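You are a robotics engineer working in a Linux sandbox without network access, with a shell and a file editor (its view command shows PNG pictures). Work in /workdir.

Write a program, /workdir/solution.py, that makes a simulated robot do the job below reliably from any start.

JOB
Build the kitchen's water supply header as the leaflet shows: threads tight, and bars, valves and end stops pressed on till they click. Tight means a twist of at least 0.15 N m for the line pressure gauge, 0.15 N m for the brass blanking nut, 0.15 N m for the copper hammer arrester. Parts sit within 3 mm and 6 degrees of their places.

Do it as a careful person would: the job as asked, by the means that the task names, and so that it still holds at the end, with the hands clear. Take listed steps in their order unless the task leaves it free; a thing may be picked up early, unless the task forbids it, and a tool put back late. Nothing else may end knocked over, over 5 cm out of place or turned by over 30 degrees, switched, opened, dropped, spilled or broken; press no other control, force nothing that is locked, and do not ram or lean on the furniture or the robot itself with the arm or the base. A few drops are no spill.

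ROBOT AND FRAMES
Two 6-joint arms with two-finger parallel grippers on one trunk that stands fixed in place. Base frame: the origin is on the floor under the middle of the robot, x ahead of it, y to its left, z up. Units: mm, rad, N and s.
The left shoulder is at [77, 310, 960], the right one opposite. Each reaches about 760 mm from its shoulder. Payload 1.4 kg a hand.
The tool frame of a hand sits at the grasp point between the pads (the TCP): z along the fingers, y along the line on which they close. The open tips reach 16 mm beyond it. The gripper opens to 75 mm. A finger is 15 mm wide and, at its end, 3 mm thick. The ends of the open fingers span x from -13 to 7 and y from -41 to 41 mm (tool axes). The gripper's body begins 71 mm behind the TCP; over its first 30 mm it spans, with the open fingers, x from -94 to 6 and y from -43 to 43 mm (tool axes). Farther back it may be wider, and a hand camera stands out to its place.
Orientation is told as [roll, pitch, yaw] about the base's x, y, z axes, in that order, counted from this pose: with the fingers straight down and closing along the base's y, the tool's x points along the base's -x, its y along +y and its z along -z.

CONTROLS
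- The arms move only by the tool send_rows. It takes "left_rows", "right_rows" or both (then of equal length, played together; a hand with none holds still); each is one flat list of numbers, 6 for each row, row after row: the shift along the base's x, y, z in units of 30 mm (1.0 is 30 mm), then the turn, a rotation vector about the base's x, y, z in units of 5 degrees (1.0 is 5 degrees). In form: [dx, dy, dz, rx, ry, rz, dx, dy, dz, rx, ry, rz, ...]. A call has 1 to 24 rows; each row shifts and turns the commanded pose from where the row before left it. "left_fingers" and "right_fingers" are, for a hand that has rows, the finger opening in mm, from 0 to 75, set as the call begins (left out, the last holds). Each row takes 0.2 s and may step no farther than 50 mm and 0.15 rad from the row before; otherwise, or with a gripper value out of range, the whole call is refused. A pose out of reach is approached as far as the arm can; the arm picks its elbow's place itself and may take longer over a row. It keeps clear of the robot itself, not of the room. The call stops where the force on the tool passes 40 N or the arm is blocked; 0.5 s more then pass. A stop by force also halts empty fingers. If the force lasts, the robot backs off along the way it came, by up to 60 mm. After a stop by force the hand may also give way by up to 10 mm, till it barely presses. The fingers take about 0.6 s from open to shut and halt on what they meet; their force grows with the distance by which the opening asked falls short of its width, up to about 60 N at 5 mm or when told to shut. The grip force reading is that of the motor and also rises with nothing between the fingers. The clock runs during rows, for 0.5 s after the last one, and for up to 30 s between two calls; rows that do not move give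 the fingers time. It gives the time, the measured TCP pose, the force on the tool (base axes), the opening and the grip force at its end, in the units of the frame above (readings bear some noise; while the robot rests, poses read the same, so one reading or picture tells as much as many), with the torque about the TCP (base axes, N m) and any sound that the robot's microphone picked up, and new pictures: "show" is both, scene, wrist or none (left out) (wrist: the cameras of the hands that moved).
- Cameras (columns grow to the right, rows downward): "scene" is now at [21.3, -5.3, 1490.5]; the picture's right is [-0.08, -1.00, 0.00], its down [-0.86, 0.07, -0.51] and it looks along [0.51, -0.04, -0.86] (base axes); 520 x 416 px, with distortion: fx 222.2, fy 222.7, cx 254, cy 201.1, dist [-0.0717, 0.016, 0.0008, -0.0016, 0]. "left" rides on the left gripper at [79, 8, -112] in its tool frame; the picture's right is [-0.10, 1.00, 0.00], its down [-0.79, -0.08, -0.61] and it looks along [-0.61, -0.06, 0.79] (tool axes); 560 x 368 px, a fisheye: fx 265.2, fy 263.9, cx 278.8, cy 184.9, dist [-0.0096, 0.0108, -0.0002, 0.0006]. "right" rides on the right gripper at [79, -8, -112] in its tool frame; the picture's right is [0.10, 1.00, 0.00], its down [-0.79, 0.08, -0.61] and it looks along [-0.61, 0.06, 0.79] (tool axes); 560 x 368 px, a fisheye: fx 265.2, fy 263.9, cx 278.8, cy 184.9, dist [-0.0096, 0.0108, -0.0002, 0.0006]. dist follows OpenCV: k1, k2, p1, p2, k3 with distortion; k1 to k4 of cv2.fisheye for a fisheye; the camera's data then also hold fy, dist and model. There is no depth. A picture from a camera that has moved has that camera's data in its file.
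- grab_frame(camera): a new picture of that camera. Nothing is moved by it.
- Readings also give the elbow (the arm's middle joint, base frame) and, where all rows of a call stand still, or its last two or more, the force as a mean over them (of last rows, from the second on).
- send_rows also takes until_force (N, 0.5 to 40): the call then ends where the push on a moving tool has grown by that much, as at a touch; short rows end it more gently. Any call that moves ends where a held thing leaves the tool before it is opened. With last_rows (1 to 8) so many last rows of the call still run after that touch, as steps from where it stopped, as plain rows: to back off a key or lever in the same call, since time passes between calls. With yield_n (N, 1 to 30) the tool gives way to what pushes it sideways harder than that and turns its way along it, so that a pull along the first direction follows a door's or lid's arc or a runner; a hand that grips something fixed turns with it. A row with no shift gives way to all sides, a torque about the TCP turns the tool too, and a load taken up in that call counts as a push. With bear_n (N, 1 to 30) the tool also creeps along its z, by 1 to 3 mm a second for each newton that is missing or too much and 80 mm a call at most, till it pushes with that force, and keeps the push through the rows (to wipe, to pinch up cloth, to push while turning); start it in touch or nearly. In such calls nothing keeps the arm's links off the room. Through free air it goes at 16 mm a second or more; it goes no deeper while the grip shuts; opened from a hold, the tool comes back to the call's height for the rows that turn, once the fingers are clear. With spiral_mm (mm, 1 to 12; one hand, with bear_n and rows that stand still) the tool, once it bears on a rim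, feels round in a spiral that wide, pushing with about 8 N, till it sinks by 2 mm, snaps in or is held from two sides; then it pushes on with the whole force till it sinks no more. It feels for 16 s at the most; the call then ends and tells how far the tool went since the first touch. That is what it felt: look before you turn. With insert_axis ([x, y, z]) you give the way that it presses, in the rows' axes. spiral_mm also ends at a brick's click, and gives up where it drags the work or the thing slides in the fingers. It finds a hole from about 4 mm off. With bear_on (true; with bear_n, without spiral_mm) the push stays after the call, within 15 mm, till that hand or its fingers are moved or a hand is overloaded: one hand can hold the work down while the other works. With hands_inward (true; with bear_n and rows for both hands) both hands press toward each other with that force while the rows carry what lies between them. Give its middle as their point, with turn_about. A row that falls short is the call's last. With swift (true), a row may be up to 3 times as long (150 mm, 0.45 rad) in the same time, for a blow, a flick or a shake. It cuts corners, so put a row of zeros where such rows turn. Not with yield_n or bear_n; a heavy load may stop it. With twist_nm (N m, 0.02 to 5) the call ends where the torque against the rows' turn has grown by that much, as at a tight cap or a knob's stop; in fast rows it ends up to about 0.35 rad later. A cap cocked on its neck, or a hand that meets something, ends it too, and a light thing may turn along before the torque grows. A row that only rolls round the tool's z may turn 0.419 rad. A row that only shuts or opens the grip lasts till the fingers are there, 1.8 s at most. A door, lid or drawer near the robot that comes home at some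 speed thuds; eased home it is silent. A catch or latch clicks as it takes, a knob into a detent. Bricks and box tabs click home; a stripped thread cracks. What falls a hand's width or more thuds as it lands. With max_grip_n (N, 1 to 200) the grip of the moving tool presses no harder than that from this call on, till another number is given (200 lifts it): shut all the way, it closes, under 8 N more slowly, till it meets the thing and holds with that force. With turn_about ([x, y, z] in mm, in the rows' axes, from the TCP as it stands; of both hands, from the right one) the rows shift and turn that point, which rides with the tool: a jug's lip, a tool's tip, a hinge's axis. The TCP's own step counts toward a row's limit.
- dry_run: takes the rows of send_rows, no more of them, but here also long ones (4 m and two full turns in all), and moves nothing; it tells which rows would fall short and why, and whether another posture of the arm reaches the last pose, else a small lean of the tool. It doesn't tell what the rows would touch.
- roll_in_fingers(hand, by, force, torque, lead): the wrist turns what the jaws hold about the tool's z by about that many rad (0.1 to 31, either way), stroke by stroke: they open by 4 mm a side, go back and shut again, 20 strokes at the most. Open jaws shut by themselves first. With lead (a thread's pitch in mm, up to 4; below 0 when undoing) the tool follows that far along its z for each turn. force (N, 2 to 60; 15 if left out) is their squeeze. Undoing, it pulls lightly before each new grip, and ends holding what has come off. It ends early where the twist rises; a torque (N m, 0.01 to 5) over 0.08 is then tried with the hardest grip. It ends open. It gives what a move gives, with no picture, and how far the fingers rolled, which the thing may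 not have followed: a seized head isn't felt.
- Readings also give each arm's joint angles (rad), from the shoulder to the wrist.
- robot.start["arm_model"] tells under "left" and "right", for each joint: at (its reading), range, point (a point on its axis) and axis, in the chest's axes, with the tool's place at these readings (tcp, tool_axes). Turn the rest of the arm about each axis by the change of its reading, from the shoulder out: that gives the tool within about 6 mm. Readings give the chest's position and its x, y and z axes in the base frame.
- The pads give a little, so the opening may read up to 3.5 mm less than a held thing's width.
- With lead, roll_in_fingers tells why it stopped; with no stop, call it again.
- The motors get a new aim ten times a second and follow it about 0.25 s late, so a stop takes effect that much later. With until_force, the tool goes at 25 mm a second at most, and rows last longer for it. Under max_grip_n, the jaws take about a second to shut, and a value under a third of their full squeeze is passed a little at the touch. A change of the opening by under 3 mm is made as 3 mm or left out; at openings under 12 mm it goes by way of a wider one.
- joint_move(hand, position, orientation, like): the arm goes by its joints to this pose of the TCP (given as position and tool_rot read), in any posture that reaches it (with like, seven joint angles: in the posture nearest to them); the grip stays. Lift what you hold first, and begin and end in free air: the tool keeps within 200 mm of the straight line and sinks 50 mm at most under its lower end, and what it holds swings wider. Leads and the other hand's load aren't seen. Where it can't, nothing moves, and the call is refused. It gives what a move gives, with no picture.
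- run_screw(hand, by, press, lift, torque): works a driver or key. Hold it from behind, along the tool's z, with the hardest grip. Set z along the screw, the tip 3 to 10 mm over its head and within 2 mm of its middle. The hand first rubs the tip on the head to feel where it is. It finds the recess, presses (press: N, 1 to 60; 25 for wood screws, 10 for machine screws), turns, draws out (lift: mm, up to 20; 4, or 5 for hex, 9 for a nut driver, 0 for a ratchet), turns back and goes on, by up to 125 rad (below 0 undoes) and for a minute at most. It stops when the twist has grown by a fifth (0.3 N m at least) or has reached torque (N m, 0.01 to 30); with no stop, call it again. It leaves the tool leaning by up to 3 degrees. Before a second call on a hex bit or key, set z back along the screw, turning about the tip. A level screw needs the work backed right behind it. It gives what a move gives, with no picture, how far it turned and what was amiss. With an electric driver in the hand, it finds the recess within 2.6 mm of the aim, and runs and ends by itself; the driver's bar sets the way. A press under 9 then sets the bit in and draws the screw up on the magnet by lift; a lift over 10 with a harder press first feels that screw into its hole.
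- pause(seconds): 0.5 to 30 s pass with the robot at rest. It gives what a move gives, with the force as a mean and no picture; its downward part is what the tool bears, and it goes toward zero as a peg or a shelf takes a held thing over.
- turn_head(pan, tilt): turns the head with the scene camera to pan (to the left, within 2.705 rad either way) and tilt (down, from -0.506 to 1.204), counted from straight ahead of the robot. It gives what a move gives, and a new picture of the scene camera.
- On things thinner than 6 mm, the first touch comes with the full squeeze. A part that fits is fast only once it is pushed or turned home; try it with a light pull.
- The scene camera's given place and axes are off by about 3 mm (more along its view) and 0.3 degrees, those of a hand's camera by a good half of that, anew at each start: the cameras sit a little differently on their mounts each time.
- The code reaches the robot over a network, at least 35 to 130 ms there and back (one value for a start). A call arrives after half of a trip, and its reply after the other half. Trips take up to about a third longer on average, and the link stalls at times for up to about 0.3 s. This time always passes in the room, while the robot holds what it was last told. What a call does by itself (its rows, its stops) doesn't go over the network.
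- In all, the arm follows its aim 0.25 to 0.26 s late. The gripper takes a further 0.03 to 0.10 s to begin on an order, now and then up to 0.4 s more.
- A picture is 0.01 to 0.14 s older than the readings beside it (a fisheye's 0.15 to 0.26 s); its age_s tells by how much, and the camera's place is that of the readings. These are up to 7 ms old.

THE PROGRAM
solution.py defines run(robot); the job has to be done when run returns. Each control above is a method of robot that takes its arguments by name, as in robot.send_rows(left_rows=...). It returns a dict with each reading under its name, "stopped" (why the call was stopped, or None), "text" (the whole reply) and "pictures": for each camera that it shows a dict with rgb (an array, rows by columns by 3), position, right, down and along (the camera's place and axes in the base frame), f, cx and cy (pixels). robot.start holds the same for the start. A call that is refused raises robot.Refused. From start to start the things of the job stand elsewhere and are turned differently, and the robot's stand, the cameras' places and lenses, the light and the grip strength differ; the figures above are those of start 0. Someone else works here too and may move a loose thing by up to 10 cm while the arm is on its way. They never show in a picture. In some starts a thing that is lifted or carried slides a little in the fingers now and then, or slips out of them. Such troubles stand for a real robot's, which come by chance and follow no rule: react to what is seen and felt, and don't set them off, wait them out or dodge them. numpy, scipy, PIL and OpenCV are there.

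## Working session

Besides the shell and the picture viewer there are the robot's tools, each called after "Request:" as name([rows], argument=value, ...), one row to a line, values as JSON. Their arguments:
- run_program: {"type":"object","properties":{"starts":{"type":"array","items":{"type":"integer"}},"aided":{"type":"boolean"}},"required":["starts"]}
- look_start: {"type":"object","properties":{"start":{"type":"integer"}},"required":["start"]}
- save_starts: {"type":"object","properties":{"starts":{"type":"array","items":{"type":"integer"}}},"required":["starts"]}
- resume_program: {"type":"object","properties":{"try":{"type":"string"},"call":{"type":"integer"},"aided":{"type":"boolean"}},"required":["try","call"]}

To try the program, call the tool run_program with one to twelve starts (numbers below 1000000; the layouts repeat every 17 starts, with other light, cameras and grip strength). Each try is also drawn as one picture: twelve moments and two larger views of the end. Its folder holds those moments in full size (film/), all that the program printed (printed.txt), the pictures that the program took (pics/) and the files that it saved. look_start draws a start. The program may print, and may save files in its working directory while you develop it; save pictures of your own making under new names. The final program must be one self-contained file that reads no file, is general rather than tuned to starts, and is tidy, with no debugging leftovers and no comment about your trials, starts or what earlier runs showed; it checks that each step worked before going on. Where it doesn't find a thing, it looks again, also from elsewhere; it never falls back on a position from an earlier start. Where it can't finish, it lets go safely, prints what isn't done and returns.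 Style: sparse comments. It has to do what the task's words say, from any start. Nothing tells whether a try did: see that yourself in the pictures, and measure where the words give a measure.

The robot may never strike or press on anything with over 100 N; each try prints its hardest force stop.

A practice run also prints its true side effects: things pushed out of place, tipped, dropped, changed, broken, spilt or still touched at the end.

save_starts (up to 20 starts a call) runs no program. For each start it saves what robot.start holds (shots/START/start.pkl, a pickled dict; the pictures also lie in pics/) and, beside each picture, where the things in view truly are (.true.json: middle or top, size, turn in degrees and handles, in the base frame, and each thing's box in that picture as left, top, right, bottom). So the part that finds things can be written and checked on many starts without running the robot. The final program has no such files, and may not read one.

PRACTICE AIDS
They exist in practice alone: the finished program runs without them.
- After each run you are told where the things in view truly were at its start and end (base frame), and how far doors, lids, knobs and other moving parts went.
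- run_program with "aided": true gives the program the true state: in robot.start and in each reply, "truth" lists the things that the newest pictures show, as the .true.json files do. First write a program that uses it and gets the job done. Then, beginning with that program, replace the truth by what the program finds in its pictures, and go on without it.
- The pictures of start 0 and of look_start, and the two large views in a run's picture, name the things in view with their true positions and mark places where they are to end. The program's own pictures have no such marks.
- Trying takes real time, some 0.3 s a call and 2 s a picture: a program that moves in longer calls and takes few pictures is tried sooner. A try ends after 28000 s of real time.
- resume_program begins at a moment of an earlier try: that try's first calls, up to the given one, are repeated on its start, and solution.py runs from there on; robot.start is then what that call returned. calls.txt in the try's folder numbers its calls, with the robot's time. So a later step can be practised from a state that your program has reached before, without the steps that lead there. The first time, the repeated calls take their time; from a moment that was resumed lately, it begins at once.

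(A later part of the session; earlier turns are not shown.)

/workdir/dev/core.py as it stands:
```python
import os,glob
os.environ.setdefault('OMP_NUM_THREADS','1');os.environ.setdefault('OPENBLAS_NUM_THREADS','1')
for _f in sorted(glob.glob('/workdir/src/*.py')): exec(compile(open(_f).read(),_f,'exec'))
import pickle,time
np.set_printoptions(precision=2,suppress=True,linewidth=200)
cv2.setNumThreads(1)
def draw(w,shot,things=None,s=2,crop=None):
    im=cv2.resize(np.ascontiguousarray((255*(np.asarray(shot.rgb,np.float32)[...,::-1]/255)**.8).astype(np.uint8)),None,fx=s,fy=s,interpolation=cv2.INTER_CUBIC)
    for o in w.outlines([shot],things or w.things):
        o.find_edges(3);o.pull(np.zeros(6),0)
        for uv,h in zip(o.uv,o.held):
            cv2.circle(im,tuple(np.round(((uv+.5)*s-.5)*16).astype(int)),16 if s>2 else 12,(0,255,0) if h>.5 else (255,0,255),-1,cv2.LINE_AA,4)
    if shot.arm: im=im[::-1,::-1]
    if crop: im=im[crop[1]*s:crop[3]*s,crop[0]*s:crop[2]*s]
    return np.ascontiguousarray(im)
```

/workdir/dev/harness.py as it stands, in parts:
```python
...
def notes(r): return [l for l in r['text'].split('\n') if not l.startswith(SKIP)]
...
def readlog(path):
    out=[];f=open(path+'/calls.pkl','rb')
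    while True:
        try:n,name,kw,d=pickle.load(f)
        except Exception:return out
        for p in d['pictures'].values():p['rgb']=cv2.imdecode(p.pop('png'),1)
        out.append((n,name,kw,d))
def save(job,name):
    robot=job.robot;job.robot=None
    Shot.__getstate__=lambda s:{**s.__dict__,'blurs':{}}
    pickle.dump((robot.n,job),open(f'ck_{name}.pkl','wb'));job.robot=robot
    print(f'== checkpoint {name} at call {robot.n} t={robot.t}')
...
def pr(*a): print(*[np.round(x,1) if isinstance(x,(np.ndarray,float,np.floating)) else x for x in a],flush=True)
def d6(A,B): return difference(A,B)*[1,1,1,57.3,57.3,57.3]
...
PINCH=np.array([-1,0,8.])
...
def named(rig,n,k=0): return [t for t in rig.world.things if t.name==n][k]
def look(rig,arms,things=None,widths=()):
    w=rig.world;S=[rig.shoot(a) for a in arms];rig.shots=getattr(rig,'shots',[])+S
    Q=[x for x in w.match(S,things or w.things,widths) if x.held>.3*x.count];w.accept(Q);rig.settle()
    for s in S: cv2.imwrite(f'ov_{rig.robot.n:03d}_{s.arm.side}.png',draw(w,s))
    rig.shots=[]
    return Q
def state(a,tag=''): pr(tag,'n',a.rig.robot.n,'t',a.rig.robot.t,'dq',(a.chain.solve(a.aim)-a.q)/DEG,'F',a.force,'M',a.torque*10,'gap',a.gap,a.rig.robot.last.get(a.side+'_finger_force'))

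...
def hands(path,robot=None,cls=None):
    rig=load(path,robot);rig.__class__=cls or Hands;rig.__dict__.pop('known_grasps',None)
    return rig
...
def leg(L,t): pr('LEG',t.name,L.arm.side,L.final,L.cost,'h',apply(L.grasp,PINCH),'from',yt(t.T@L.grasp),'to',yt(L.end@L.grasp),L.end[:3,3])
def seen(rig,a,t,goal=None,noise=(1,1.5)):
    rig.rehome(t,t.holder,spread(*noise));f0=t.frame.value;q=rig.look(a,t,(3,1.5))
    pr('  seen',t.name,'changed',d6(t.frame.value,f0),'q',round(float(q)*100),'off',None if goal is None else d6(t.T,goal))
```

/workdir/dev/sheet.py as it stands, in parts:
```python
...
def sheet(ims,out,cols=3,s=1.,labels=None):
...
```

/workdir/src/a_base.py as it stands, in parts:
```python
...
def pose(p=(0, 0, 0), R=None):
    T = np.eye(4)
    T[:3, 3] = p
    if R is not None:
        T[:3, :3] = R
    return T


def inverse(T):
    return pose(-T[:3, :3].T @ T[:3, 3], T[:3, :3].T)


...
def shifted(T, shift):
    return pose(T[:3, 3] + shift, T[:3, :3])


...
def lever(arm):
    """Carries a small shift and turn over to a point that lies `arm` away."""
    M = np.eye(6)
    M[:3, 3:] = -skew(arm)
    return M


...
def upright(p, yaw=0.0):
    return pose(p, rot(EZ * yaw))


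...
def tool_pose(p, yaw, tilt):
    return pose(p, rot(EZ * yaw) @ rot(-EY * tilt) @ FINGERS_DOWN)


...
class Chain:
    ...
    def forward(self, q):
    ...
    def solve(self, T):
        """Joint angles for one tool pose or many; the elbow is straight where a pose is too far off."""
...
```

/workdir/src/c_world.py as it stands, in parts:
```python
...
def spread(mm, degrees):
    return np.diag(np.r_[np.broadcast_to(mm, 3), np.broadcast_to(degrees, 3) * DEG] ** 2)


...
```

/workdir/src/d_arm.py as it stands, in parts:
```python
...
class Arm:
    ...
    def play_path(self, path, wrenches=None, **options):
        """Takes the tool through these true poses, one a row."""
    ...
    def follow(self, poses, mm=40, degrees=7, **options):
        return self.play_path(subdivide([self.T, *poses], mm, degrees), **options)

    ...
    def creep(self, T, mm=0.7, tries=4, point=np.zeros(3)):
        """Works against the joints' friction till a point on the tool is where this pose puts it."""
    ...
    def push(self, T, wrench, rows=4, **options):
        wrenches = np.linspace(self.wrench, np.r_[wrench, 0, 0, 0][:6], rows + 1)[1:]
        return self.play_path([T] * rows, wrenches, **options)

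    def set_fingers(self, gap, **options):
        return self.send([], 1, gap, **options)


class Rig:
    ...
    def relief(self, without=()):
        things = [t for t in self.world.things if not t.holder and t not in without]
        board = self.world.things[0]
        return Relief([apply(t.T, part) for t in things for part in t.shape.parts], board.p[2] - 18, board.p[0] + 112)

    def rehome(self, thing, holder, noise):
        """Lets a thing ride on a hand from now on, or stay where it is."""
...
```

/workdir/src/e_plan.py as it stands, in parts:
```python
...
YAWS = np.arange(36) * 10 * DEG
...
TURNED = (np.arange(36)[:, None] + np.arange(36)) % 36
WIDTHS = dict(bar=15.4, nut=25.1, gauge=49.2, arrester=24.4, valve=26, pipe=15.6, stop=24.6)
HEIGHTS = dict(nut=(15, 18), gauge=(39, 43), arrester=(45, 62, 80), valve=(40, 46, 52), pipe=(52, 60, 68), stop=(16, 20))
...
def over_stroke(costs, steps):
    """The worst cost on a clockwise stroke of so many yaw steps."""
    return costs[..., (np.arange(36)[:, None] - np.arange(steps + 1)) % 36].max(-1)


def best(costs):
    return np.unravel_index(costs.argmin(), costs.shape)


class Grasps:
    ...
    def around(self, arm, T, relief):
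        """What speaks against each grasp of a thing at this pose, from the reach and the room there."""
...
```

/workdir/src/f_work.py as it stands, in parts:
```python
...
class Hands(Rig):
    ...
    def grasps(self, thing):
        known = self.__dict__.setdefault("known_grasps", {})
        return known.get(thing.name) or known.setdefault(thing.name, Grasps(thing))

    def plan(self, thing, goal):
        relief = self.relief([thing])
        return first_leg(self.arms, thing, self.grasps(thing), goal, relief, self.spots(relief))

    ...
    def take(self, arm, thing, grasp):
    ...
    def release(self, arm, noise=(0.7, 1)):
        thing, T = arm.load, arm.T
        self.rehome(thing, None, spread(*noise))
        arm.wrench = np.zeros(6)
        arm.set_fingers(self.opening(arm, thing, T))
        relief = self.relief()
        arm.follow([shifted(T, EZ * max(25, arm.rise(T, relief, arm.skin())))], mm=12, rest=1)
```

Request:
resume_program(try="011_start3", call=91)

```text
start 3: the program ran to its end; ended at 181 s after 44 calls; force stops 0; side effects: mf blank is still touched; picture: runs/012_start3/film.png
truly, at the start (base frame, mm): red test pipe middle [373.0, -213.0, 787.0], turned -92.0 degrees; red test pipe middle [541.0, -220.0, 787.0], turned -92.0 degrees; blue test pipe middle [429.0, -215.0, 787.0], turned -92.0 degrees; blue test pipe middle [597.0, -222.0, 787.0], turned -92.0 degrees; blue test pipe middle [485.0, -217.0, 787.0], turned -92.0 degrees; red header bar middle [470.0, 356.0, 773.0], turned 4.0 degrees; red push-fit valve middle [370.0, -285.0, 779.0], turned -2.0 degrees; brass end stop middle [370.0, 206.0, 763.0], turned -86.0 degrees; red push-fit valve middle [538.0, -292.0, 779.0], turned -2.0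 degrees; brass end stop middle [537.0, 219.0, 763.0], turned -86.0 degrees; blue header bar middle [479.0, -355.0, 773.0], turned -2.0 degrees; blue push-fit valve middle [426.0, -287.0, 779.0], turned -2.0 degrees; brass end stop middle [426.0, 211.0, 763.0], turned -86.0 degrees; blue push-fit valve middle [594.0, -294.0, 779.0], turned -2.0 degrees; brass end stop middle [593.0, 223.0, 763.0], turned -86.0 degrees; blue push-fit valve middle [482.0, -289.0, 779.0], turned -2.0 degrees
truly, at the end (base frame, mm): red test pipe middle [373.0, -213.0, 787.0], turned -92.0 degrees; red test pipe middle [541.0, -220.0, 787.0], turned -92.0 degrees; blue test pipe middle [429.0, -215.0, 787.0], turned -92.0 degrees; blue test pipe middle [597.0, -222.0, 787.0], turned -92.0 degrees; blue test pipe middle [485.0, -217.0, 787.0], turned -92.0 degrees; red header bar middle [588.0, 11.0, 789.0], turned -90.0 degrees; red push-fit valve middle [370.0, -285.0, 779.0], turned -2.0 degrees; brass end stop middle [370.0, 206.0, 763.0], turned -86.0 degrees; red push-fit valve middle [538.0, -292.0, 779.0], turned -2.0 degrees; brass end stop middle [537.0, 219.0, 763.0], turned -86.0 degrees; blue header bar middle [488.0, 11.0, 789.0], turned -90.0 degrees; blue push-fit valve middle [426.0, -287.0, 779.0], turned -2.0 degrees; brass end stop middle [426.0, 211.0, 763.0], turned -86.0 degrees; blue push-fit valve middle [594.0, -294.0, 779.0], turned -2.0 degrees; brass end stop middle [593.0, 223.0, 763.0], turned -86.0 degrees; blue push-fit valve middle [482.0, -289.0, 779.0], turned -2.0 degrees
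132.4 dq [-0.  -0.7  0.3 -0.1 -0.4  0.1] F [ 0.4 -0.1 -0.5] M [ 0.3 -1.2  0.4] gap 14.7 56.0
over n 100 t 140.1 dq [ 0.1 -0.9  0.4 -1.9  0.1  0.3] F [ 1.7  1.6 -1.5] M [-1.1  0.8 -0.1] gap 14.7 56.1
[ 1.1  2.2 35.8  0.1 -0.2 -0. ]
  seen blue bar changed [-0.  -0.6 -0.4  0.  -0.4 -0. ] q 72 off [ 1.1  1.8 36.2 -0.1 -0.6  0.1]
[-2.  -3.8 19.4 -0.8  0.4 -0.2]
  seen blue bar changed [ 0.1 -0.1 -0.   0.3  0.5  0.1] q 70 off [-1.3 -4.7 19.2 -0.9  0.9 -0.4]
[ 0.6  0.1 24.6  0.  -0.  -0.2]
0 n 111 t 150.7 dq [ 0.1 -0.7 -0.1 -1.8 -0.1  0.4] F [ 0.8 -0.7 -0.1] M [1.  0.3 0.4] gap 14.7 56.0
[ 0.1 -0.   1.5 -0.1  0.   0.2]
4N n 112 t 152.1 dq [ 0.3  0.7  0.7 -1.  -0.9  0.6] F [-5.  -3.2  2.8] M [-0.2  0.7 -0.5] gap 14.7 56.0
[-0.4 -0.2  1.5 -0.1  0.1  0.1]
  seen blue bar changed [ 0.2  0.1 -0.1  0.1  0.6  0.3] q 70 off [-0.5  0.5  1.5  0.1  0.7  0. ]
== checkpoint down at call 113 t=152.1
12 n 114 t 154.0 dq [ 0.3  3.2  2.4  0.9 -1.3  0.6] F [-0.8 -0.5  9.1] M [-0.2 -0.9  0.2] gap 14.7 56.1
[-0.5  0.8  2.5  0.3  0.3  0.2]
16 n 115 t 155.4 dq [ 0.2  5.1  2.7  2.1 -2.   0.6] F [-4.6 -4.  12.5] M [ 1.4 -1.5  0.3] gap 14.7 55.8
[-1.   0.5  2.6  0.3  0.2  0.2]
  #116  ['heard: snap']
20 n 116 t 156.8 dq [ 0.2  6.8  2.8  3.8 -2.7  0.7] F [ 0.8  1.  18.8] M [-1.4  1.2  0.4] gap 14.7 55.9
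[-0.9  0.8  2.8  0.4 -0.1  0.3]
neutral n 117 t 158.6 dq [ 0.1 -0.5 -0.3 -0.5 -0.1  0.5] F [-5.2 -5.4 -4.6] M [-0.2 -0.6  1.5] gap 14.7 55.6
[-0.7  0.6  0.8  0.2  0.1  0.1]
  seen blue bar changed [ 0.2 -0.4 -0.5 -0.   0.2 -0.1] q 72 off [-0.5  0.2  0.3  0.2  0.3 -0. ]
== checkpoint bars at call 120 t=161.1
LEG nut right True 2.5 h [ 0.  0. 18.] from (-2, 45) to (60, 45) [587.8 -30.2 794.2]
seen 0.7
shut n 125 t 167.6 dq [ 0.2 -0.9  0.7 -0.5 -0.  -0.1] F [3.4 4.4 0.4] M [-0.8 -0.1 -0.2] gap 27.9 56.0
over n 127 t 173.7 dq [ 0.1  0.4  0.1 -0.8 -0.2  0.1] F [ 0.2 -0.2  0.4] M [-0.4  0.7 -0.5] gap 27.9 56.1
[ 0.1 -1.9 20.4 -0.   0.1  0.1]
  seen nut changed [ 0.8 -1.  -1.6  0.3 -0.2  0.5] q 61 off [ 0.5 -4.  21.4  0.1  0.2 -0.6]
[ 0.7  0.  14.7 -0.1 -0.1 -0. ]
== checkpoint nutover at call 132 t=177.5
6 n 133 t 179.3 dq [-0.1  0.4  0.8 -1.6 -0.2  0.4] F [-0.3 -1.8  2.7] M [-0.4 -1.3 -0.3] gap 27.9 56.3
[-0.6  0.1  8.6 -0.1  0.2  0.3]
4N n 134 t 180.8 dq [0.  1.8 1.1 2.  1.2 0.2] F [-4.1 -1.1  2.6] M [ 0.1 -0.9 -0.3] gap 27.9 55.8
[-0.1 -1.   8.8 -0.1  0.  -0. ]
  seen nut changed [ 0.  -0.1 -0.2  0.2 -0.4 -0.2] q 63 off [-0.1 -1.2  8.7  0.2 -0.4 -0.1]
== checkpoint nuton at call 135 t=180.8
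```

```bash
cd /workdir; head -5 runs/012_start3/printed.txt; cat > dev/sh.py <<'EOF'
import sys,cv2
from sheet import sheet
# usage: sh.py cols scale x0,y0,x1,y1 files...
cols=int(sys.argv[1]);s=float(sys.argv[2]);c=[int(x) for x in sys.argv[3].split(',')]
ims=[cv2.imread(f)[c[1]:c[3],c[0]:c[2]] for f in sys.argv[4:]]
sheet(ims,'/workdir/v/a.png',cols,s,[f.split('/')[-1][:-4] for f in sys.argv[4:]])
EOF
ls runs/012_start3/ov*; python3 dev/sh.py 3 1.2 380,250,740,620 runs/012_start3/ov_12[2-9]* runs/012_start3/ov_13*
```

```text
LEG blue bar right True 0.3 h [30.  0. 42.] from (68, 25) to (-20, 25) [487.9  -0.4 766.1]
seen 0.7
shut n 97 t 132.4 dq [-0.  -0.7  0.3 -0.1 -0.4  0.1] F [ 0.4 -0.1 -0.5] M [ 0.3 -1.2  0.4] gap 14.7 56.0
over n 100 t 140.1 dq [ 0.1 -0.9  0.4 -1.9  0.1  0.3] F [ 1.7  1.6 -1.5] M [-1.1  0.8 -0.1] gap 14.7 56.1
[ 1.1  2.2 35.8  0.1 -0.2 -0. ]
runs/012_start3/ov_094_right.png
runs/012_start3/ov_101_right.png
runs/012_start3/ov_106_right.png
runs/012_start3/ov_113_right.png
runs/012_start3/ov_120_right.png
runs/012_start3/ov_122_right.png
runs/012_start3/ov_128_right.png
runs/012_start3/ov_135_right.png
```

View /workdir/v/a.png

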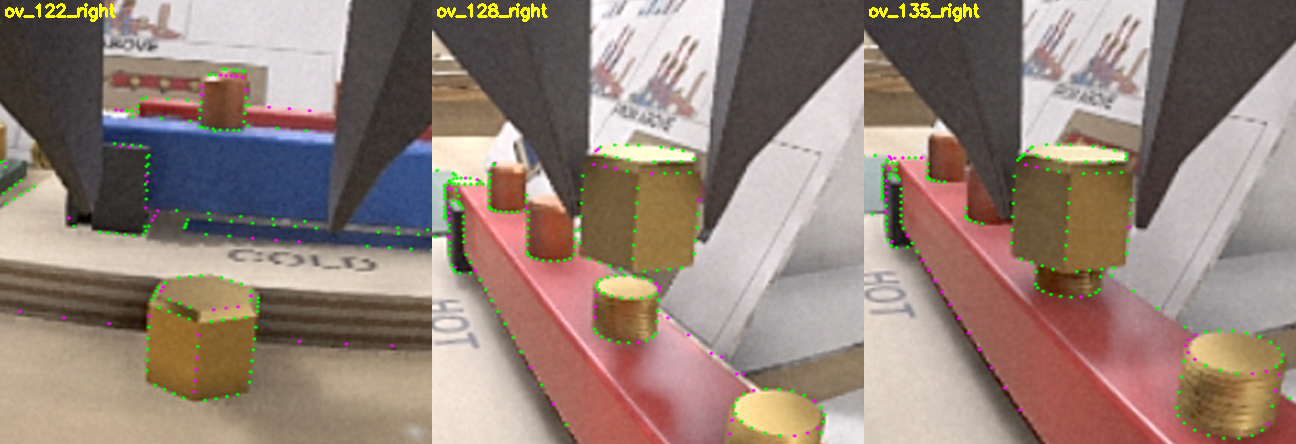

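```bash
cd /workdir; sed -i 's/nut=25.1, gauge/nut=28.9, gauge/' src/e_plan.py
cat >> dev/harness.py <<'EOF'
def wr(a,point):
    T,J,_=a.chain.forward(a.q);tau=a.STIFFNESS*(a.chain.solve(a.aim)-a.q)
    W=np.linalg.solve((lever(T[:3,:3]@point)@J).T,tau*1000);return W*[1,1,1,1e-2,1e-2,1e-2]
EOF
cat > solution.py <<'EOF'
import sys; sys.path.insert(0,'/workdir/dev')
from harness import *
def run(robot):
    rig=hands('012_start3/ck_nuton.pkl',robot);w=rig.world;board=w.things[0]
    t=named(rig,'nut');a=t.holder;port=named(rig,'red bar').T@upright([30,0,28])
    G=t.frame.value;h=8.7
    def at(yaw,h): return shifted(tool_pose(port[:3,3],yaw*DEG,45*DEG)@pose(-PINCH),EZ*(h+18))
    pr(d6(at(60,h),a.T));tot=0
    for k in range(12):
        for y0,y1 in((60,30),(30,0)):
            P=[at(y,h) for y in np.linspace(y0,y1,9)[1:]]
            r=a.play_path(P,np.tile([0,0,-4,0,0,0],(8,1)));e=d6(a.T,at(y1,0))
            pr(k,'e',e,'W',wr(a,PINCH),'M',a.torque[2]*10,a.gap)
            h=e[2]
            if e[5]>2.5 or notes(r):
                save(rig,'stop');return
        a.push(at(0,h),[0,0,-1],rows=2)
        rig.rehome(t,None,spread(.5,1));a.wrench=np.zeros(6);a.set_fingers(44)
        a.play_path([at(y,h) for y in np.linspace(0,60,10)[1:]],rest=1)
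        rig.rehome(t,None,spread([.3,.3,1],[1,1,3]));q=rig.look(a,t,(3,1.5));pr('   q',q,d6(t.T,port))
        a.creep(at(60,h),1.5,point=PINCH);a.set_fingers(0);rig.rehome(t,a,spread(.5,1))
        if k%3==0:save(rig,f's{k}')
EOF
```

```text
(no output)
```

Request:
resume_program(try="012_start3", call=135)

```text
start 3: the program ran to its end; ended at 314 s after 92 calls; force stops 0; side effects: mf blank is still touched; picture: runs/013_start3/film.png
truly, at the start (base frame, mm): red test pipe middle [373.0, -213.0, 787.0], turned -92.0 degrees; red test pipe middle [541.0, -220.0, 787.0], turned -92.0 degrees; blue test pipe middle [429.0, -215.0, 787.0], turned -92.0 degrees; blue test pipe middle [597.0, -222.0, 787.0], turned -92.0 degrees; blue test pipe middle [485.0, -217.0, 787.0], turned -92.0 degrees; red header bar middle [470.0, 356.0, 773.0], turned 4.0 degrees; red push-fit valve middle [370.0, -285.0, 779.0], turned -2.0 degrees; brass end stop middle [370.0, 206.0, 763.0], turned -86.0 degrees; red push-fit valve middle [538.0, -292.0, 779.0], turned -2.0 degrees; brass end stop middle [537.0, 219.0, 763.0], turned -86.0 degrees; blue header bar middle [479.0, -355.0, 773.0], turned -2.0 degrees; blue push-fit valve middle [426.0, -287.0, 779.0], turned -2.0 degrees; brass end stop middle [426.0, 211.0, 763.0], turned -86.0 degrees; blue push-fit valve middle [594.0, -294.0, 779.0], turned -2.0 degrees; brass end stop middle [593.0, 223.0, 763.0], turned -86.0 degrees; blue push-fit valve middle [482.0, -289.0, 779.0], turned -2.0 degrees
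truly, at the end (base frame, mm): red test pipe middle [373.0, -213.0, 787.0], turned -92.0 degrees; red test pipe middle [541.0, -220.0, 787.0], turned -92.0 degrees; blue test pipe middle [429.0, -215.0, 787.0], turned -92.0 degrees; blue test pipe middle [597.0, -222.0, 787.0], turned -92.0 degrees; blue test pipe middle [485.0, -217.0, 787.0], turned -92.0 degrees; red header bar middle [588.0, 11.0, 789.0], turned -90.0 degrees; red push-fit valve middle [370.0, -285.0, 779.0], turned -2.0 degrees; brass end stop middle [370.0, 206.0, 763.0], turned -86.0 degrees; red push-fit valve middle [538.0, -292.0, 779.0], turned -2.0 degrees; brass end stop middle [537.0, 219.0, 763.0], turned -86.0 degrees; blue header bar middle [488.0, 11.0, 789.0], turned -90.0 degrees; blue push-fit valve middle [426.0, -287.0, 779.0], turned -2.0 degrees; brass end stop middle [426.0, 211.0, 763.0], turned -86.0 degrees; blue push-fit valve middle [594.0, -294.0, 779.0], turned -2.0 degrees; brass end stop middle [593.0, 223.0, 763.0], turned -86.0 degrees; blue push-fit valve middle [482.0, -289.0, 779.0], turned -2.0 degrees
t=191.8
1 e [-0.8  0.1  4.7  0.1  0.   0.3] W [-1.4  0.  -2.4 -0.9 -1.2 -1.7] M 0.8 27.9
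1 e [-0.9  0.5  4.5  0.2  0.2  0.6] W [  9.2   6.9  -3.8 -13.7  21.7  -9.6] M 0.7 27.9
   q 0.7 [-0.  -0.4  8.   0.3 -0.4 60. ]
2 e [-0.4 -0.1  3.8 -0.   0.4  0.5] W [ -9.9  -3.6  -3.4   8.6 -21.7  -4. ] M 1.0 27.9
2 e [-1.2  0.5  3.2  0.1  0.1  0.2] W [  8.6   6.   -3.8 -11.9  20.   -7.9] M 0.8 27.9
   q 0.7 [ 0.2 -0.4  7.8  0.2 -0.8 -0. ]
3 e [-0.6  0.   2.2  0.1 -0.2  0.4] W [ 0.9  1.2 -2.2 -3.5  4.3 -1.5] M 0.9 27.9
3 e [-1.1  0.4  2.   0.   0.   0.6] W [ 11.7   8.4  -3.5 -16.5  28.1 -11.6] M 1.8 27.9
   q 0.6 [  0.   -0.6   7.6  -0.1  -0.4 -59.9]
== checkpoint s3 at call 163 t=223.4
4 e [-0.5  0.1  2.   0.1 -0.1  0.2] W [-0.2  0.5 -2.6 -1.8  1.1 -1.2] M 0.8 27.9
4 e [-0.6 -0.4  0.9  0.1  0.2  0.1] W [  6.9   5.3  -3.8 -10.4  16.3  -6.9] M 1.3 27.9
   q 0.7 [   0.    -0.7    7.4   -0.2    0.5 -119.8]
5 e [-0.5 -1.   0.4  0.1  0.   0.5] W [-0.7  1.  -2.6 -2.5  0.1 -2.5] M 0.7 27.9
5 e [-1.5  0.7  0.5  0.   0.2  0.4] W [  7.9   5.7  -4.2 -11.1  17.7  -7.7] M 0.9 27.9
   q 0.7 [  -0.    -0.4    7.    -1.1    1.  -179.4]
6 e [-1.4 -0.2 -0.3  0.1 -0.   0.3] W [ 2.9  2.  -2.4 -5.4  8.2 -0.9] M 1.4 27.9
6 e [-1.2  0.7  1.1  0.2 -0.   0.1] W [ 10.4   7.   -4.3 -13.8  23.3  -8.9] M 1.1 27.9
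   q 0.7 [ -0.   -0.8   6.9   0.7  -1.  120.4]
== checkpoint s6 at call 184 t=254.9
7 e [-1.2 -0.8  0.5 -0.1  0.1  0.3] W [-0.1  0.8 -2.7 -1.9  1.  -1.8] M 1.0 27.9
7 e [-1.2 -0.2  0.2  0.  -0.1  0.7] W [ 16.1  11.5  -3.2 -22.4  39.  -15.6] M 0.9 27.9
   q 0.7 [ 0.  -0.7  6.6  0.3 -1.  60.9]
8 e [-0.7  0.1  0.9  0.1 -0.3  0.3] W [ 3.4  2.2 -2.6 -5.6  9.2 -0.9] M 1.0 27.9
8 e [-0.9  0.6  0.5 -0.   0.1  0.2] W [ 6.2  4.4 -4.  -8.6 14.2 -6. ] M 1.2 27.9
   q 0.7 [ 0.1 -0.6  6.2 -0.1 -0.6  0.7]
9 e [-1.2 -0.7 -0.8  0.1 -0.2  0.2] W [ 5.3  3.2 -1.9 -8.4 14.4 -0.4] M 0.7 27.9
9 e [-1.1 -0.  -1.1  0.1 -0.2  0.5] W [ 17.4  12.2  -3.1 -23.8  42.4 -16.1] M 0.9 27.9
   q 0.7 [  0.2  -0.1   6.1   0.4  -0.4 -58.4]
== checkpoint s9 at call 211 t=291.3
10 e [-0.3  0.  -1.   0.2 -0.6  0.1] W [  7.3   3.9  -1.8 -10.2  19.3   0.3] M 0.7 27.9
10 e [-0.8  0.5 -1.3 -0.1 -0.3  0.5] W [ 14.4   9.9  -3.2 -19.2  35.4 -13.6] M 0.5 27.9
   q 0.7 [   0.2   -0.4    5.7   -0.3    0.2 -118.3]
11 e [-1.4 -0.3 -2.1  0.  -0.3  0.3] W [  7.7   4.1  -1.9 -10.4  19.8   0.1] M 1.2 27.9
11 e [-1.2  0.3 -1.2 -0.1 -0.2  0.8] W [ 15.3  10.7  -3.6 -20.4  36.5 -14.7] M 0.9 27.9
   q 0.6 [  -0.1   -0.9    5.7   -0.4    0.3 -178.1]
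```

```bash
cd /workdir; cat > solution.py <<'EOF'
import sys; sys.path.insert(0,'/workdir/dev')
from harness import *
def run(robot):
    rig=hands('013_start3/ck_s9.pkl',robot);w=rig.world;board=w.things[0]
    t=named(rig,'nut');a=t.holder;port=named(rig,'red bar').T@upright([30,0,28])
    rig.rehome(t,None,spread(.5,1));a.wrench=np.zeros(6);a.set_fingers(44)
    g=rig.grasps(t);c=g.around(a,upright(t.p),rig.relief([t]))+g.base
    for n in (6,9,12,15):
        o=over_stroke(c,n);h_,t_,k=best(o);pr(n,o.min(),h_,TILTS[t_]/DEG,YAWS[k]/DEG)
    h=6
    def at(yaw,h): return shifted(tool_pose(port[:3,3],yaw*DEG,45*DEG)@pose(-PINCH),EZ*(h+15))
    Y=np.arange(75,-16,-15)
    a.play_path([at(y,h) for y in (65,70,75)],rest=1)
    for k in range(18):
        a.creep(at(Y[0],h),1.5,point=PINCH);a.set_fingers(0);rig.rehome(t,a,spread(.5,1));o=[]
        for y0,y1 in zip(Y,Y[1:]):
            P=[at(y,h) for y in np.linspace(y0,y1,4)[1:]]
            r=a.play_path(P,np.tile([0,0,-3,0,0,0],(3,1)));e=d6(a.T,at(y1,h));o.append((e[5],a.torque[2]*10))
            if e[5]>2 or notes(r):
                pr(k,np.array(o).T);save(rig,'stop')
                for y in np.arange(y1-1,y1-16,-1):
                    r=a.play_path([at(y,h)],np.tile([0,0,-3,0,0,0],(1,1)),rest=1);pr(y,d6(a.T,at(y,h)),'M',a.torque*10)
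                return
        pr(k,np.array(o).T.ravel())
        a.push(at(Y[-1],h),[0,0,-1],rows=2)
        rig.rehome(t,None,spread(.5,1));a.wrench=np.zeros(6);a.set_fingers(44)
        a.play_path([at(y,h) for y in np.linspace(Y[-1],Y[0],14)[1:]],rest=1)
        rig.rehome(t,None,spread([.3,.3,1],[1,1,3]));q=rig.look(a,t,(3,1.5));h=d6(t.T,port)[2];pr('   q',q,d6(t.T,port))
        save(rig,f's{k}')
EOF
```

```text
(no output)
```

Request:
resume_program(try="013_start3", call=211)

```text
start 3: the program ran to its end; ended at 576 s after 229 calls; force stops 0; side effects: mf blank is still touched; picture: runs/014_start3/film.png
truly, at the start (base frame, mm): red test pipe middle [373.0, -213.0, 787.0], turned -92.0 degrees; red test pipe middle [541.0, -220.0, 787.0], turned -92.0 degrees; blue test pipe middle [429.0, -215.0, 787.0], turned -92.0 degrees; blue test pipe middle [597.0, -222.0, 787.0], turned -92.0 degrees; blue test pipe middle [485.0, -217.0, 787.0], turned -92.0 degrees; red header bar middle [470.0, 356.0, 773.0], turned 4.0 degrees; red push-fit valve middle [370.0, -285.0, 779.0], turned -2.0 degrees; brass end stop middle [370.0, 206.0, 763.0], turned -86.0 degrees; red push-fit valve middle [538.0, -292.0, 779.0], turned -2.0 degrees; brass end stop middle [537.0, 219.0, 763.0], turned -86.0 degrees; blue header bar middle [479.0, -355.0, 773.0], turned -2.0 degrees; blue push-fit valve middle [426.0, -287.0, 779.0], turned -2.0 degrees; brass end stop middle [426.0, 211.0, 763.0], turned -86.0 degrees; blue push-fit valve middle [594.0, -294.0, 779.0], turned -2.0 degrees; brass end stop middle [593.0, 223.0, 763.0], turned -86.0 degrees; blue push-fit valve middle [482.0, -289.0, 779.0], turned -2.0 degrees
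truly, at the end (base frame, mm): red test pipe middle [373.0, -213.0, 787.0], turned -92.0 degrees; red test pipe middle [541.0, -220.0, 787.0], turned -92.0 degrees; blue test pipe middle [429.0, -215.0, 787.0], turned -92.0 degrees; blue test pipe middle [597.0, -222.0, 787.0], turned -92.0 degrees; blue test pipe middle [485.0, -217.0, 787.0], turned -92.0 degrees; red header bar middle [588.0, 11.0, 789.0], turned -90.0 degrees; red push-fit valve middle [370.0, -285.0, 779.0], turned -2.0 degrees; brass end stop middle [370.0, 206.0, 763.0], turned -86.0 degrees; red push-fit valve middle [538.0, -292.0, 779.0], turned -2.0 degrees; brass end stop middle [537.0, 219.0, 763.0], turned -86.0 degrees; blue header bar middle [488.0, 11.0, 789.0], turned -90.0 degrees; blue push-fit valve middle [426.0, -287.0, 779.0], turned -2.0 degrees; brass end stop middle [426.0, 211.0, 763.0], turned -86.0 degrees; blue push-fit valve middle [594.0, -294.0, 779.0], turned -2.0 degrees; brass end stop middle [593.0, 223.0, 763.0], turned -86.0 degrees; blue push-fit valve middle [482.0, -289.0, 779.0], turned -2.0 degrees
0.7 1.2 0.5 0.8 1.1 1.  0.9]
   q 0.6 [  0.3  -0.6   4.    1.5  -1.4 121.2]
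== checkpoint s5 at call 283 t=382.0
6 [0.5 0.7 0.5 0.6 0.9 0.7 0.6 0.7 0.7 1.8 0.7 1.2]
   q 0.6 [ 0.3 -0.4  3.6  0.5 -1.1 32.3]
== checkpoint s6 at call 295 t=396.8
7 [0.4 0.4 0.5 0.7 0.6 0.7 0.8 0.4 0.7 0.9 1.5 0.8]
   q 0.6 [  0.3  -0.8   3.4   0.3  -0.4 -58.4]
== checkpoint s7 at call 306 t=411.1
8 [0.5 0.6 0.5 0.4 0.4 0.7 0.4 0.8 0.4 0.6 0.3 1.2]
   q 0.6 [   0.2   -0.5    3.    -0.5    0.6 -146.7]
== checkpoint s8 at call 319 t=427.3
9 [ 0.1  0.5  0.7  0.8  0.8  0.7 -0.7  0.6  0.9  1.   1.4  1.4]
   q 0.6 [  0.3  -0.5   2.6   1.2  -1.4 122. ]
== checkpoint s9 at call 331 t=442.6
10 [0.1 0.7 0.4 0.8 0.7 0.6 0.6 1.  1.4 0.9 1.2 0.9]
   q 0.6 [ 0.3 -0.5  2.3  0.4 -1.1 32.5]
== checkpoint s10 at call 343 t=457.7
11 [0.2 0.6 0.3 1.  0.6 0.5 0.9 0.5 0.8 1.1 1.4 1.1]
   q 0.6 [  0.4  -0.4   2.    0.   -0.7 -58.3]
== checkpoint s11 at call 354 t=472.0
12 [0.2 0.7 0.6 0.7 0.8 0.7 0.3 0.8 0.4 0.8 0.7 0.5]
   q 0.6 [   0.    -1.3    1.7   -1.1   -0.2 -147.6]
== checkpoint s12 at call 365 t=486.9
13 [0.7 0.7 0.5 0.6 0.7 0.3 1.2 1.2 0.7 0.5 1.1 0.9]
   q 0.6 [  0.4  -0.5   1.3   1.2  -1.6 122.1]
== checkpoint s13 at call 378 t=503.1
14 [0.3 0.3 0.7 0.5 0.5 0.7 0.7 0.6 1.4 1.3 1.  0.9]
   q 0.6 [ 0.2 -0.4  0.9  0.  -1.3 33.6]
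== checkpoint s14 at call 391 t=518.9
15 [0.3 0.  0.9 0.8 0.6 0.8 0.8 0.9 0.6 0.8 0.6 1.1]
   q 0.6 [  0.4   0.1   0.5  -0.   -0.5 -58.2]
== checkpoint s15 at call 406 t=536.5
16 [0.5 0.3 0.6 0.6 0.7 0.4 1.2 1.1 0.4 0.9 1.2 1.1]
   q 0.6 [   0.3   -0.5    0.1   -1.    -0.4 -147.4]
== checkpoint s16 at call 419 t=553.4
17 [[1.  1.5 3. ]
 [1.8 3.6 5.3]]
== checkpoint stop at call 425 t=560.7
29 [-2.3 -1.2 -2.5 -0.4 -0.2  2.4] M [ 1.2 -0.6  4.7]
28 [-2.3 -1.1 -2.5 -0.6  0.   2.3] M [0.7 0.9 4.4]
27 [-2.2 -0.9 -2.5 -0.4 -0.1  2.1] M [0.6 1.2 4.2]
26 [-2.3 -1.  -2.4 -0.2  0.   2.3] M [-1.   0.6  3.6]
25 [-2.3 -0.6 -3.  -0.3  0.   2. ] M [ 0.8 -0.3  3.8]
24 [-1.9 -0.4 -2.5 -0.3  0.1  1.7] M [0.3 1.7 2.9]
23 [-1.5 -0.2 -2.4 -0.3  0.   1.8] M [0.5 1.4 2.9]
22 [-1.3 -0.2 -2.4 -0.1 -0.   1.7] M [ 0.6 -0.1  2.1]
21 [-1.3 -0.1 -2.2  0.1 -0.1  1.4] M [-0.2  0.8  2.3]
20 [-1.3 -0.2 -2.4  0.2 -0.1  1.8] M [-0.1  0.3  2.4]
19 [-1.2  0.2 -2.2  0.2 -0.2  1.2] M [ 0.8 -0.1  2.4]
18 [-0.9 -0.4 -2.3  0.2 -0.1  0.8] M [0.5 0.1 1.8]
17 [-1.5  0.1 -2.8  0.1 -0.1  1.3] M [1.4 0.5 1.9]
16 [-1.4 -0.1 -2.7  0.4 -0.   1.4] M [ 0.4 -1.8  1.5]
15 [-1.8  0.  -2.7  0.2 -0.1  1.5] M [ 1.3 -1.   2.5]
```

```bash
cd /workdir; head -8 runs/014_start3/printed.txt; grep -c heard runs/014_start3/printed.txt; cat > solution.py <<'EOF'
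import sys; sys.path.insert(0,'/workdir/dev')
from harness import *
def run(robot):
    rig=hands('014_start3/ck_stop.pkl',robot);w=rig.world;board=w.things[0]
    t=named(rig,'nut');a=t.holder;port=named(rig,'red bar').T@upright([30,0,28])
    h=0
    def at(yaw,h): return shifted(tool_pose(port[:3,3],yaw*DEG,45*DEG)@pose(-PINCH),EZ*(h+15))
    Y=np.arange(75,-16,-15);y1=30
    for k in range(4):
        rig.rehome(t,None,spread(.5,1));a.wrench=np.zeros(6);a.set_fingers(44);pr('pred',d6(t.T,port))
        a.play_path([at(y,h) for y in np.linspace(y1,Y[0],14)[1:]],rest=1)
        rig.rehome(t,None,spread([.3,.3,1],[1,1,15]));q=rig.look(a,t,(3,1.5));pr('   q',q,d6(t.T,port))
        a.creep(at(Y[0],h),1.5,point=PINCH);a.set_fingers(0);rig.rehome(t,a,spread(.5,1));o=[]
        for y0,y1 in zip(Y,Y[1:]):
            P=[at(y,h) for y in np.linspace(y0,y1,4)[1:]]
            r=a.play_path(P,np.tile([0,0,-3,0,0,0],(3,1)));e=d6(a.T,at(y1,h));o.append((e[5],a.torque[2]*10))
        pr(k,np.array(o).T)
        rig.rehome(t,a,spread([.5,.5,1],[1,1,20]));q=rig.look(a,t,(3,1.5));pr('   held q',q,d6(t.T,port))
EOF
```

```text
6 0.5 0 45.0 60.0
9 0.6 0 50.0 70.0
12 inf 0 5.0 0.0
15 inf 0 5.0 0.0
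0 [0.3 0.4 0.3 0.6 0.4 0.4 1.3 1.4 1.  0.9 1.5 0.8]
   q 0.6 [   0.2   -0.9    5.8   -0.4    1.  -147.9]
== checkpoint s0 at call 225 t=308.4
1 [0.4 0.3 0.4 0.4 0.7 0.5 0.6 1.  1.2 0.6 1.2 0.9]
0
```

Request:
resume_program(try="014_start3", call=425)

```text
start 3: the program ran to its end; ended at 624 s after 54 calls; force stops 0; side effects: mf blank is still touched; picture: runs/015_start3/film.png
truly, at the start (base frame, mm): red test pipe middle [373.0, -213.0, 787.0], turned -92.0 degrees; red test pipe middle [541.0, -220.0, 787.0], turned -92.0 degrees; blue test pipe middle [429.0, -215.0, 787.0], turned -92.0 degrees; blue test pipe middle [597.0, -222.0, 787.0], turned -92.0 degrees; blue test pipe middle [485.0, -217.0, 787.0], turned -92.0 degrees; red header bar middle [470.0, 356.0, 773.0], turned 4.0 degrees; red push-fit valve middle [370.0, -285.0, 779.0], turned -2.0 degrees; brass end stop middle [370.0, 206.0, 763.0], turned -86.0 degrees; red push-fit valve middle [538.0, -292.0, 779.0], turned -2.0 degrees; brass end stop middle [537.0, 219.0, 763.0], turned -86.0 degrees; blue header bar middle [479.0, -355.0, 773.0], turned -2.0 degrees; blue push-fit valve middle [426.0, -287.0, 779.0], turned -2.0 degrees; brass end stop middle [426.0, 211.0, 763.0], turned -86.0 degrees; blue push-fit valve middle [594.0, -294.0, 779.0], turned -2.0 degrees; brass end stop middle [593.0, 223.0, 763.0], turned -86.0 degrees; blue push-fit valve middle [482.0, -289.0, 779.0], turned -2.0 degrees
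truly, at the end (base frame, mm): red test pipe middle [373.0, -213.0, 787.0], turned -92.0 degrees; red test pipe middle [541.0, -220.0, 787.0], turned -92.0 degrees; blue test pipe middle [429.0, -215.0, 787.0], turned -92.0 degrees; blue test pipe middle [597.0, -222.0, 787.0], turned -92.0 degrees; blue test pipe middle [485.0, -217.0, 787.0], turned -92.0 degrees; red header bar middle [588.0, 11.0, 789.0], turned -90.0 degrees; red push-fit valve middle [370.0, -285.0, 779.0], turned -2.0 degrees; brass end stop middle [370.0, 206.0, 763.0], turned -86.0 degrees; red push-fit valve middle [538.0, -292.0, 779.0], turned -2.0 degrees; brass end stop middle [537.0, 219.0, 763.0], turned -86.0 degrees; blue header bar middle [488.0, 11.0, 789.0], turned -90.0 degrees; blue push-fit valve middle [426.0, -287.0, 779.0], turned -2.0 degrees; brass end stop middle [426.0, 211.0, 763.0], turned -86.0 degrees; blue push-fit valve middle [594.0, -294.0, 779.0], turned -2.0 degrees; brass end stop middle [593.0, 223.0, 763.0], turned -86.0 degrees; blue push-fit valve middle [482.0, -289.0, 779.0], turned -2.0 degrees
pred [ -0.7  -2.1   1.1  -0.7   0.3 170.8]
   q 0.6 [  0.3  -1.    0.1   0.5  -0.1 179.7]
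0 [[ 3.7  2.6  3.   1.5  4.8  2. ]
 [10.9  4.9  6.6  3.2 11.7  3.4]]
   held q 0.6 [ -0.7  -1.1  -0.1   0.2   0.  108.9]
pred [ -0.7  -1.1  -0.1   0.2   0.  108.9]
   q 0.6 [  0.2  -0.8   0.2   0.6  -1.6 119.8]
1 [[ 3.7  1.4  3.   1.5  4.3  2. ]
 [11.8  3.7  5.8  2.6 10.7  3.1]]
   held q 0.6 [ 0.6 -0.2 -0.4 -0.1  0.2 59.3]
pred [ 0.6 -0.2 -0.4 -0.1  0.2 59.3]
   q 0.6 [ 0.2 -0.3 -0.   0.6 -0.8 60.7]
2 [[ 2.6  1.9  2.8  1.4  5.9  1.8]
 [ 4.4  3.2  5.7  3.  13.3  2.9]]
   held q 0.6 [-0.6 -0.2 -0.  -0.8 -0.5 -1.1]
pred [-0.6 -0.2 -0.  -0.8 -0.5 -1.1]
   q 0.6 [ 0.2 -0.3 -0.   0.  -0.8  0.5]
3 [[ 3.5  2.7  1.5  5.3  5.1 -0.8]
 [12.2  3.5  3.  12.9 13.1 -0.3]]
   held q 0.5 [  8.4  -2.3  -1.6  -0.1  -1.2 -61.6]
```

```bash
cd /workdir; python3 - <<'EOF'
import sys;sys.path.insert(0,'dev')
from harness import *
for run,lo in (('014_start3',395),('015_start3',0)):
  for n,name,kw,d in readlog('runs/'+run):
    if n>=lo and n<480 and name=='send_rows' and d['right_finger_gap']<35: print(n,round(d['right_tool_rot'][2]*57.3),d['right_finger_gap'],d['right_ft_torque'][2],end=' | ')
  print()
EOF
python3 dev/sh.py 5 0.8 400,280,720,600 runs/014_start3/ov_4[01]*  runs/015_start3/ov_*
```

```text
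396 67 27.1 0.0 | 397 53 27.1 0.08 | 398 38 27.1 0.09 | 399 25 27.1 0.06 | 400 11 27.1 0.08 | 401 -4 27.1 0.06 | 402 -18 27.1 0.11 | 403 -19 27.1 -0.12 | 409 67 27.1 0.04 | 410 53 27.1 0.12 | 411 39 26.9 0.11 | 412 25 26.9 0.04 | 413 10 26.9 0.09 | 414 -4 26.9 0.12 | 415 -19 27.1 0.11 | 416 -19 27.1 0.04 | 422 67 27.1 0.03 | 423 54 27.1 0.18 | 424 40 27.1 0.36 | 425 28 27.7 0.53 | 426 26 27.7 0.47 | 427 25 27.7 0.44 | 428 24 27.7 0.42 | 429 23 27.7 0.36 | 430 22 27.7 0.38 | 431 20 27.7 0.29 | 432 20 27.7 0.29 | 433 18 27.5 0.21 | 434 17 27.5 0.23 | 435 16 27.5 0.24 | 436 15 27.3 0.24 | 437 13 27.3 0.18 | 438 13 27.3 0.19 | 439 12 27.1 0.15 | 440 11 27.1 0.25 | 
430 67 26.9 0.03 | 431 58 27.9 1.09 | 432 42 27.1 0.49 | 433 28 27.7 0.66 | 434 12 27.1 0.32 | 435 1 27.9 1.17 | 436 -16 27.1 0.34 | 442 67 27.1 0.03 | 443 58 27.9 1.18 | 444 40 27.1 0.37 | 445 28 27.7 0.58 | 446 11 27.1 0.26 | 447 1 27.9 1.07 | 448 -16 27.1 0.31 | 457 67 26.9 0.03 | 458 56 27.7 0.44 | 459 41 26.9 0.32 | 460 28 27.7 0.57 | 461 12 27.1 0.3 | 462 2 27.9 1.33 | 463 -17 27.1 0.29 | 472 67 26.9 0.03 | 473 58 27.9 1.22 | 474 42 27.3 0.35 | 475 25 24.1 0.3 | 476 16 25.6 1.29 | 477 1 27.9 1.31 | 478 -21 25.8 -0.03 | 
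```

View /workdir/v/a.png

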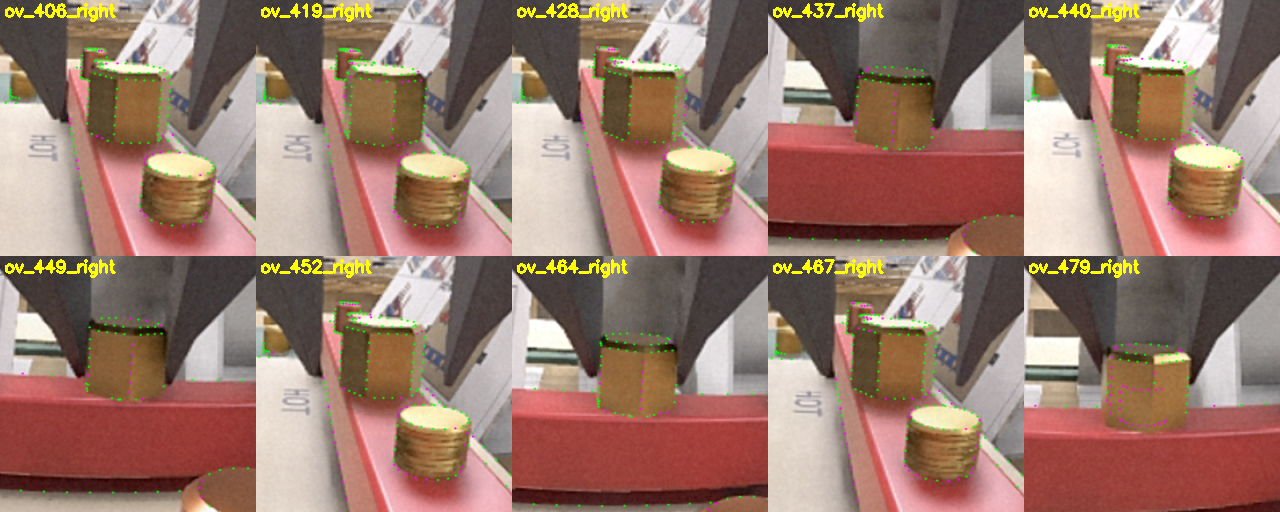

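```bash
cd /workdir
sed -i 's/nut=28.9, gauge/nut=28, gauge/' src/e_plan.py
cat >> src/f_work.py <<'EOF'

    def orbit(self, T, centre, angle, step=8):
        count = int(abs(angle) / DEG / step) + 1
        return [upright(centre, a) @ pose(-centre) @ T for a in np.linspace(0, angle, count + 1)[1:]]

    def best_stroke(self, thing, seat):
        grasps, relief, choices = self.grasps(thing), self.relief([thing]), []
        for arm in self.arms:
            costs = grasps.base + np.maximum(*(grasps.around(arm, upright(p), relief) for p in (thing.p, seat[:3, 3])))
            for steps in (3, 4, 6, 9, 12):
                stroke = over_stroke(costs, steps)
                choices.append((stroke.min() + 15 / steps, arm, grasps.poses[best(stroke)], YAWS[steps]))
        return min(choices, key=lambda choice: choice[0])[1:]
EOF
cat > solution.py <<'EOF'
import sys; sys.path.insert(0,'/workdir/dev')
from harness import *
def run(robot):
    rig=hands('014_start3/ck_stop.pkl',robot);w=rig.world;board=w.things[0]
    rig.release(rig.right)
    t=named(rig,'blue valve',1);goal=named(rig,'blue bar').T@upright([30,0,28],-np.pi/2)
    L=rig.plan(t,goal);leg(L,t);a=L.arm;goal=L.end
    pr('seen',rig.take(a,t,L.grasp));state(a,'shut');a.contact=PINCH
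    at=lambda h,aside=0:shifted(goal,EZ*h+aside)@inverse(t.frame.value)
    a.go(at(28),rig.relief());state(a,'over');pr(d6(t.T,goal))
    seen(rig,a,t,goal);save(rig,'vover')
    for off in ((0,0),(1.5,0),(0,2),(-2.5,0),(0,-3),(4,0),(0,0)):
        o=np.r_[off,0];n0=rig.robot.n
        a.creep(at(22,o),point=t.frame.value[:3,3]);e0=d6(t.T,goal)
        a.follow([at(12,o)],mm=2.5,rest=1);e1=d6(t.T,goal)
        a.push(at(14,o),[0,0,-4]);e2=d6(t.T,goal)
        pr(off,rig.robot.n-n0,e0[:3],e1[:3],e2)
        if off==(0,0) and n0>460:break
        a.push(at(14,o),[0,0,0]);a.follow([at(26)],mm=4,rest=1)
    seen(rig,a,t,goal);save(rig,'von')
    for F in (8,12,16,20,24,28):
        r=a.push(at(6),[0,0,-F],rows=3,rest=1);pr(F,d6(t.T,goal),a.force,a.gap)
        if notes(r):break
    seen(rig,a,t,goal,([1,1,4],2));save(rig,'vpush')
EOF
```

```text
(no output)
```

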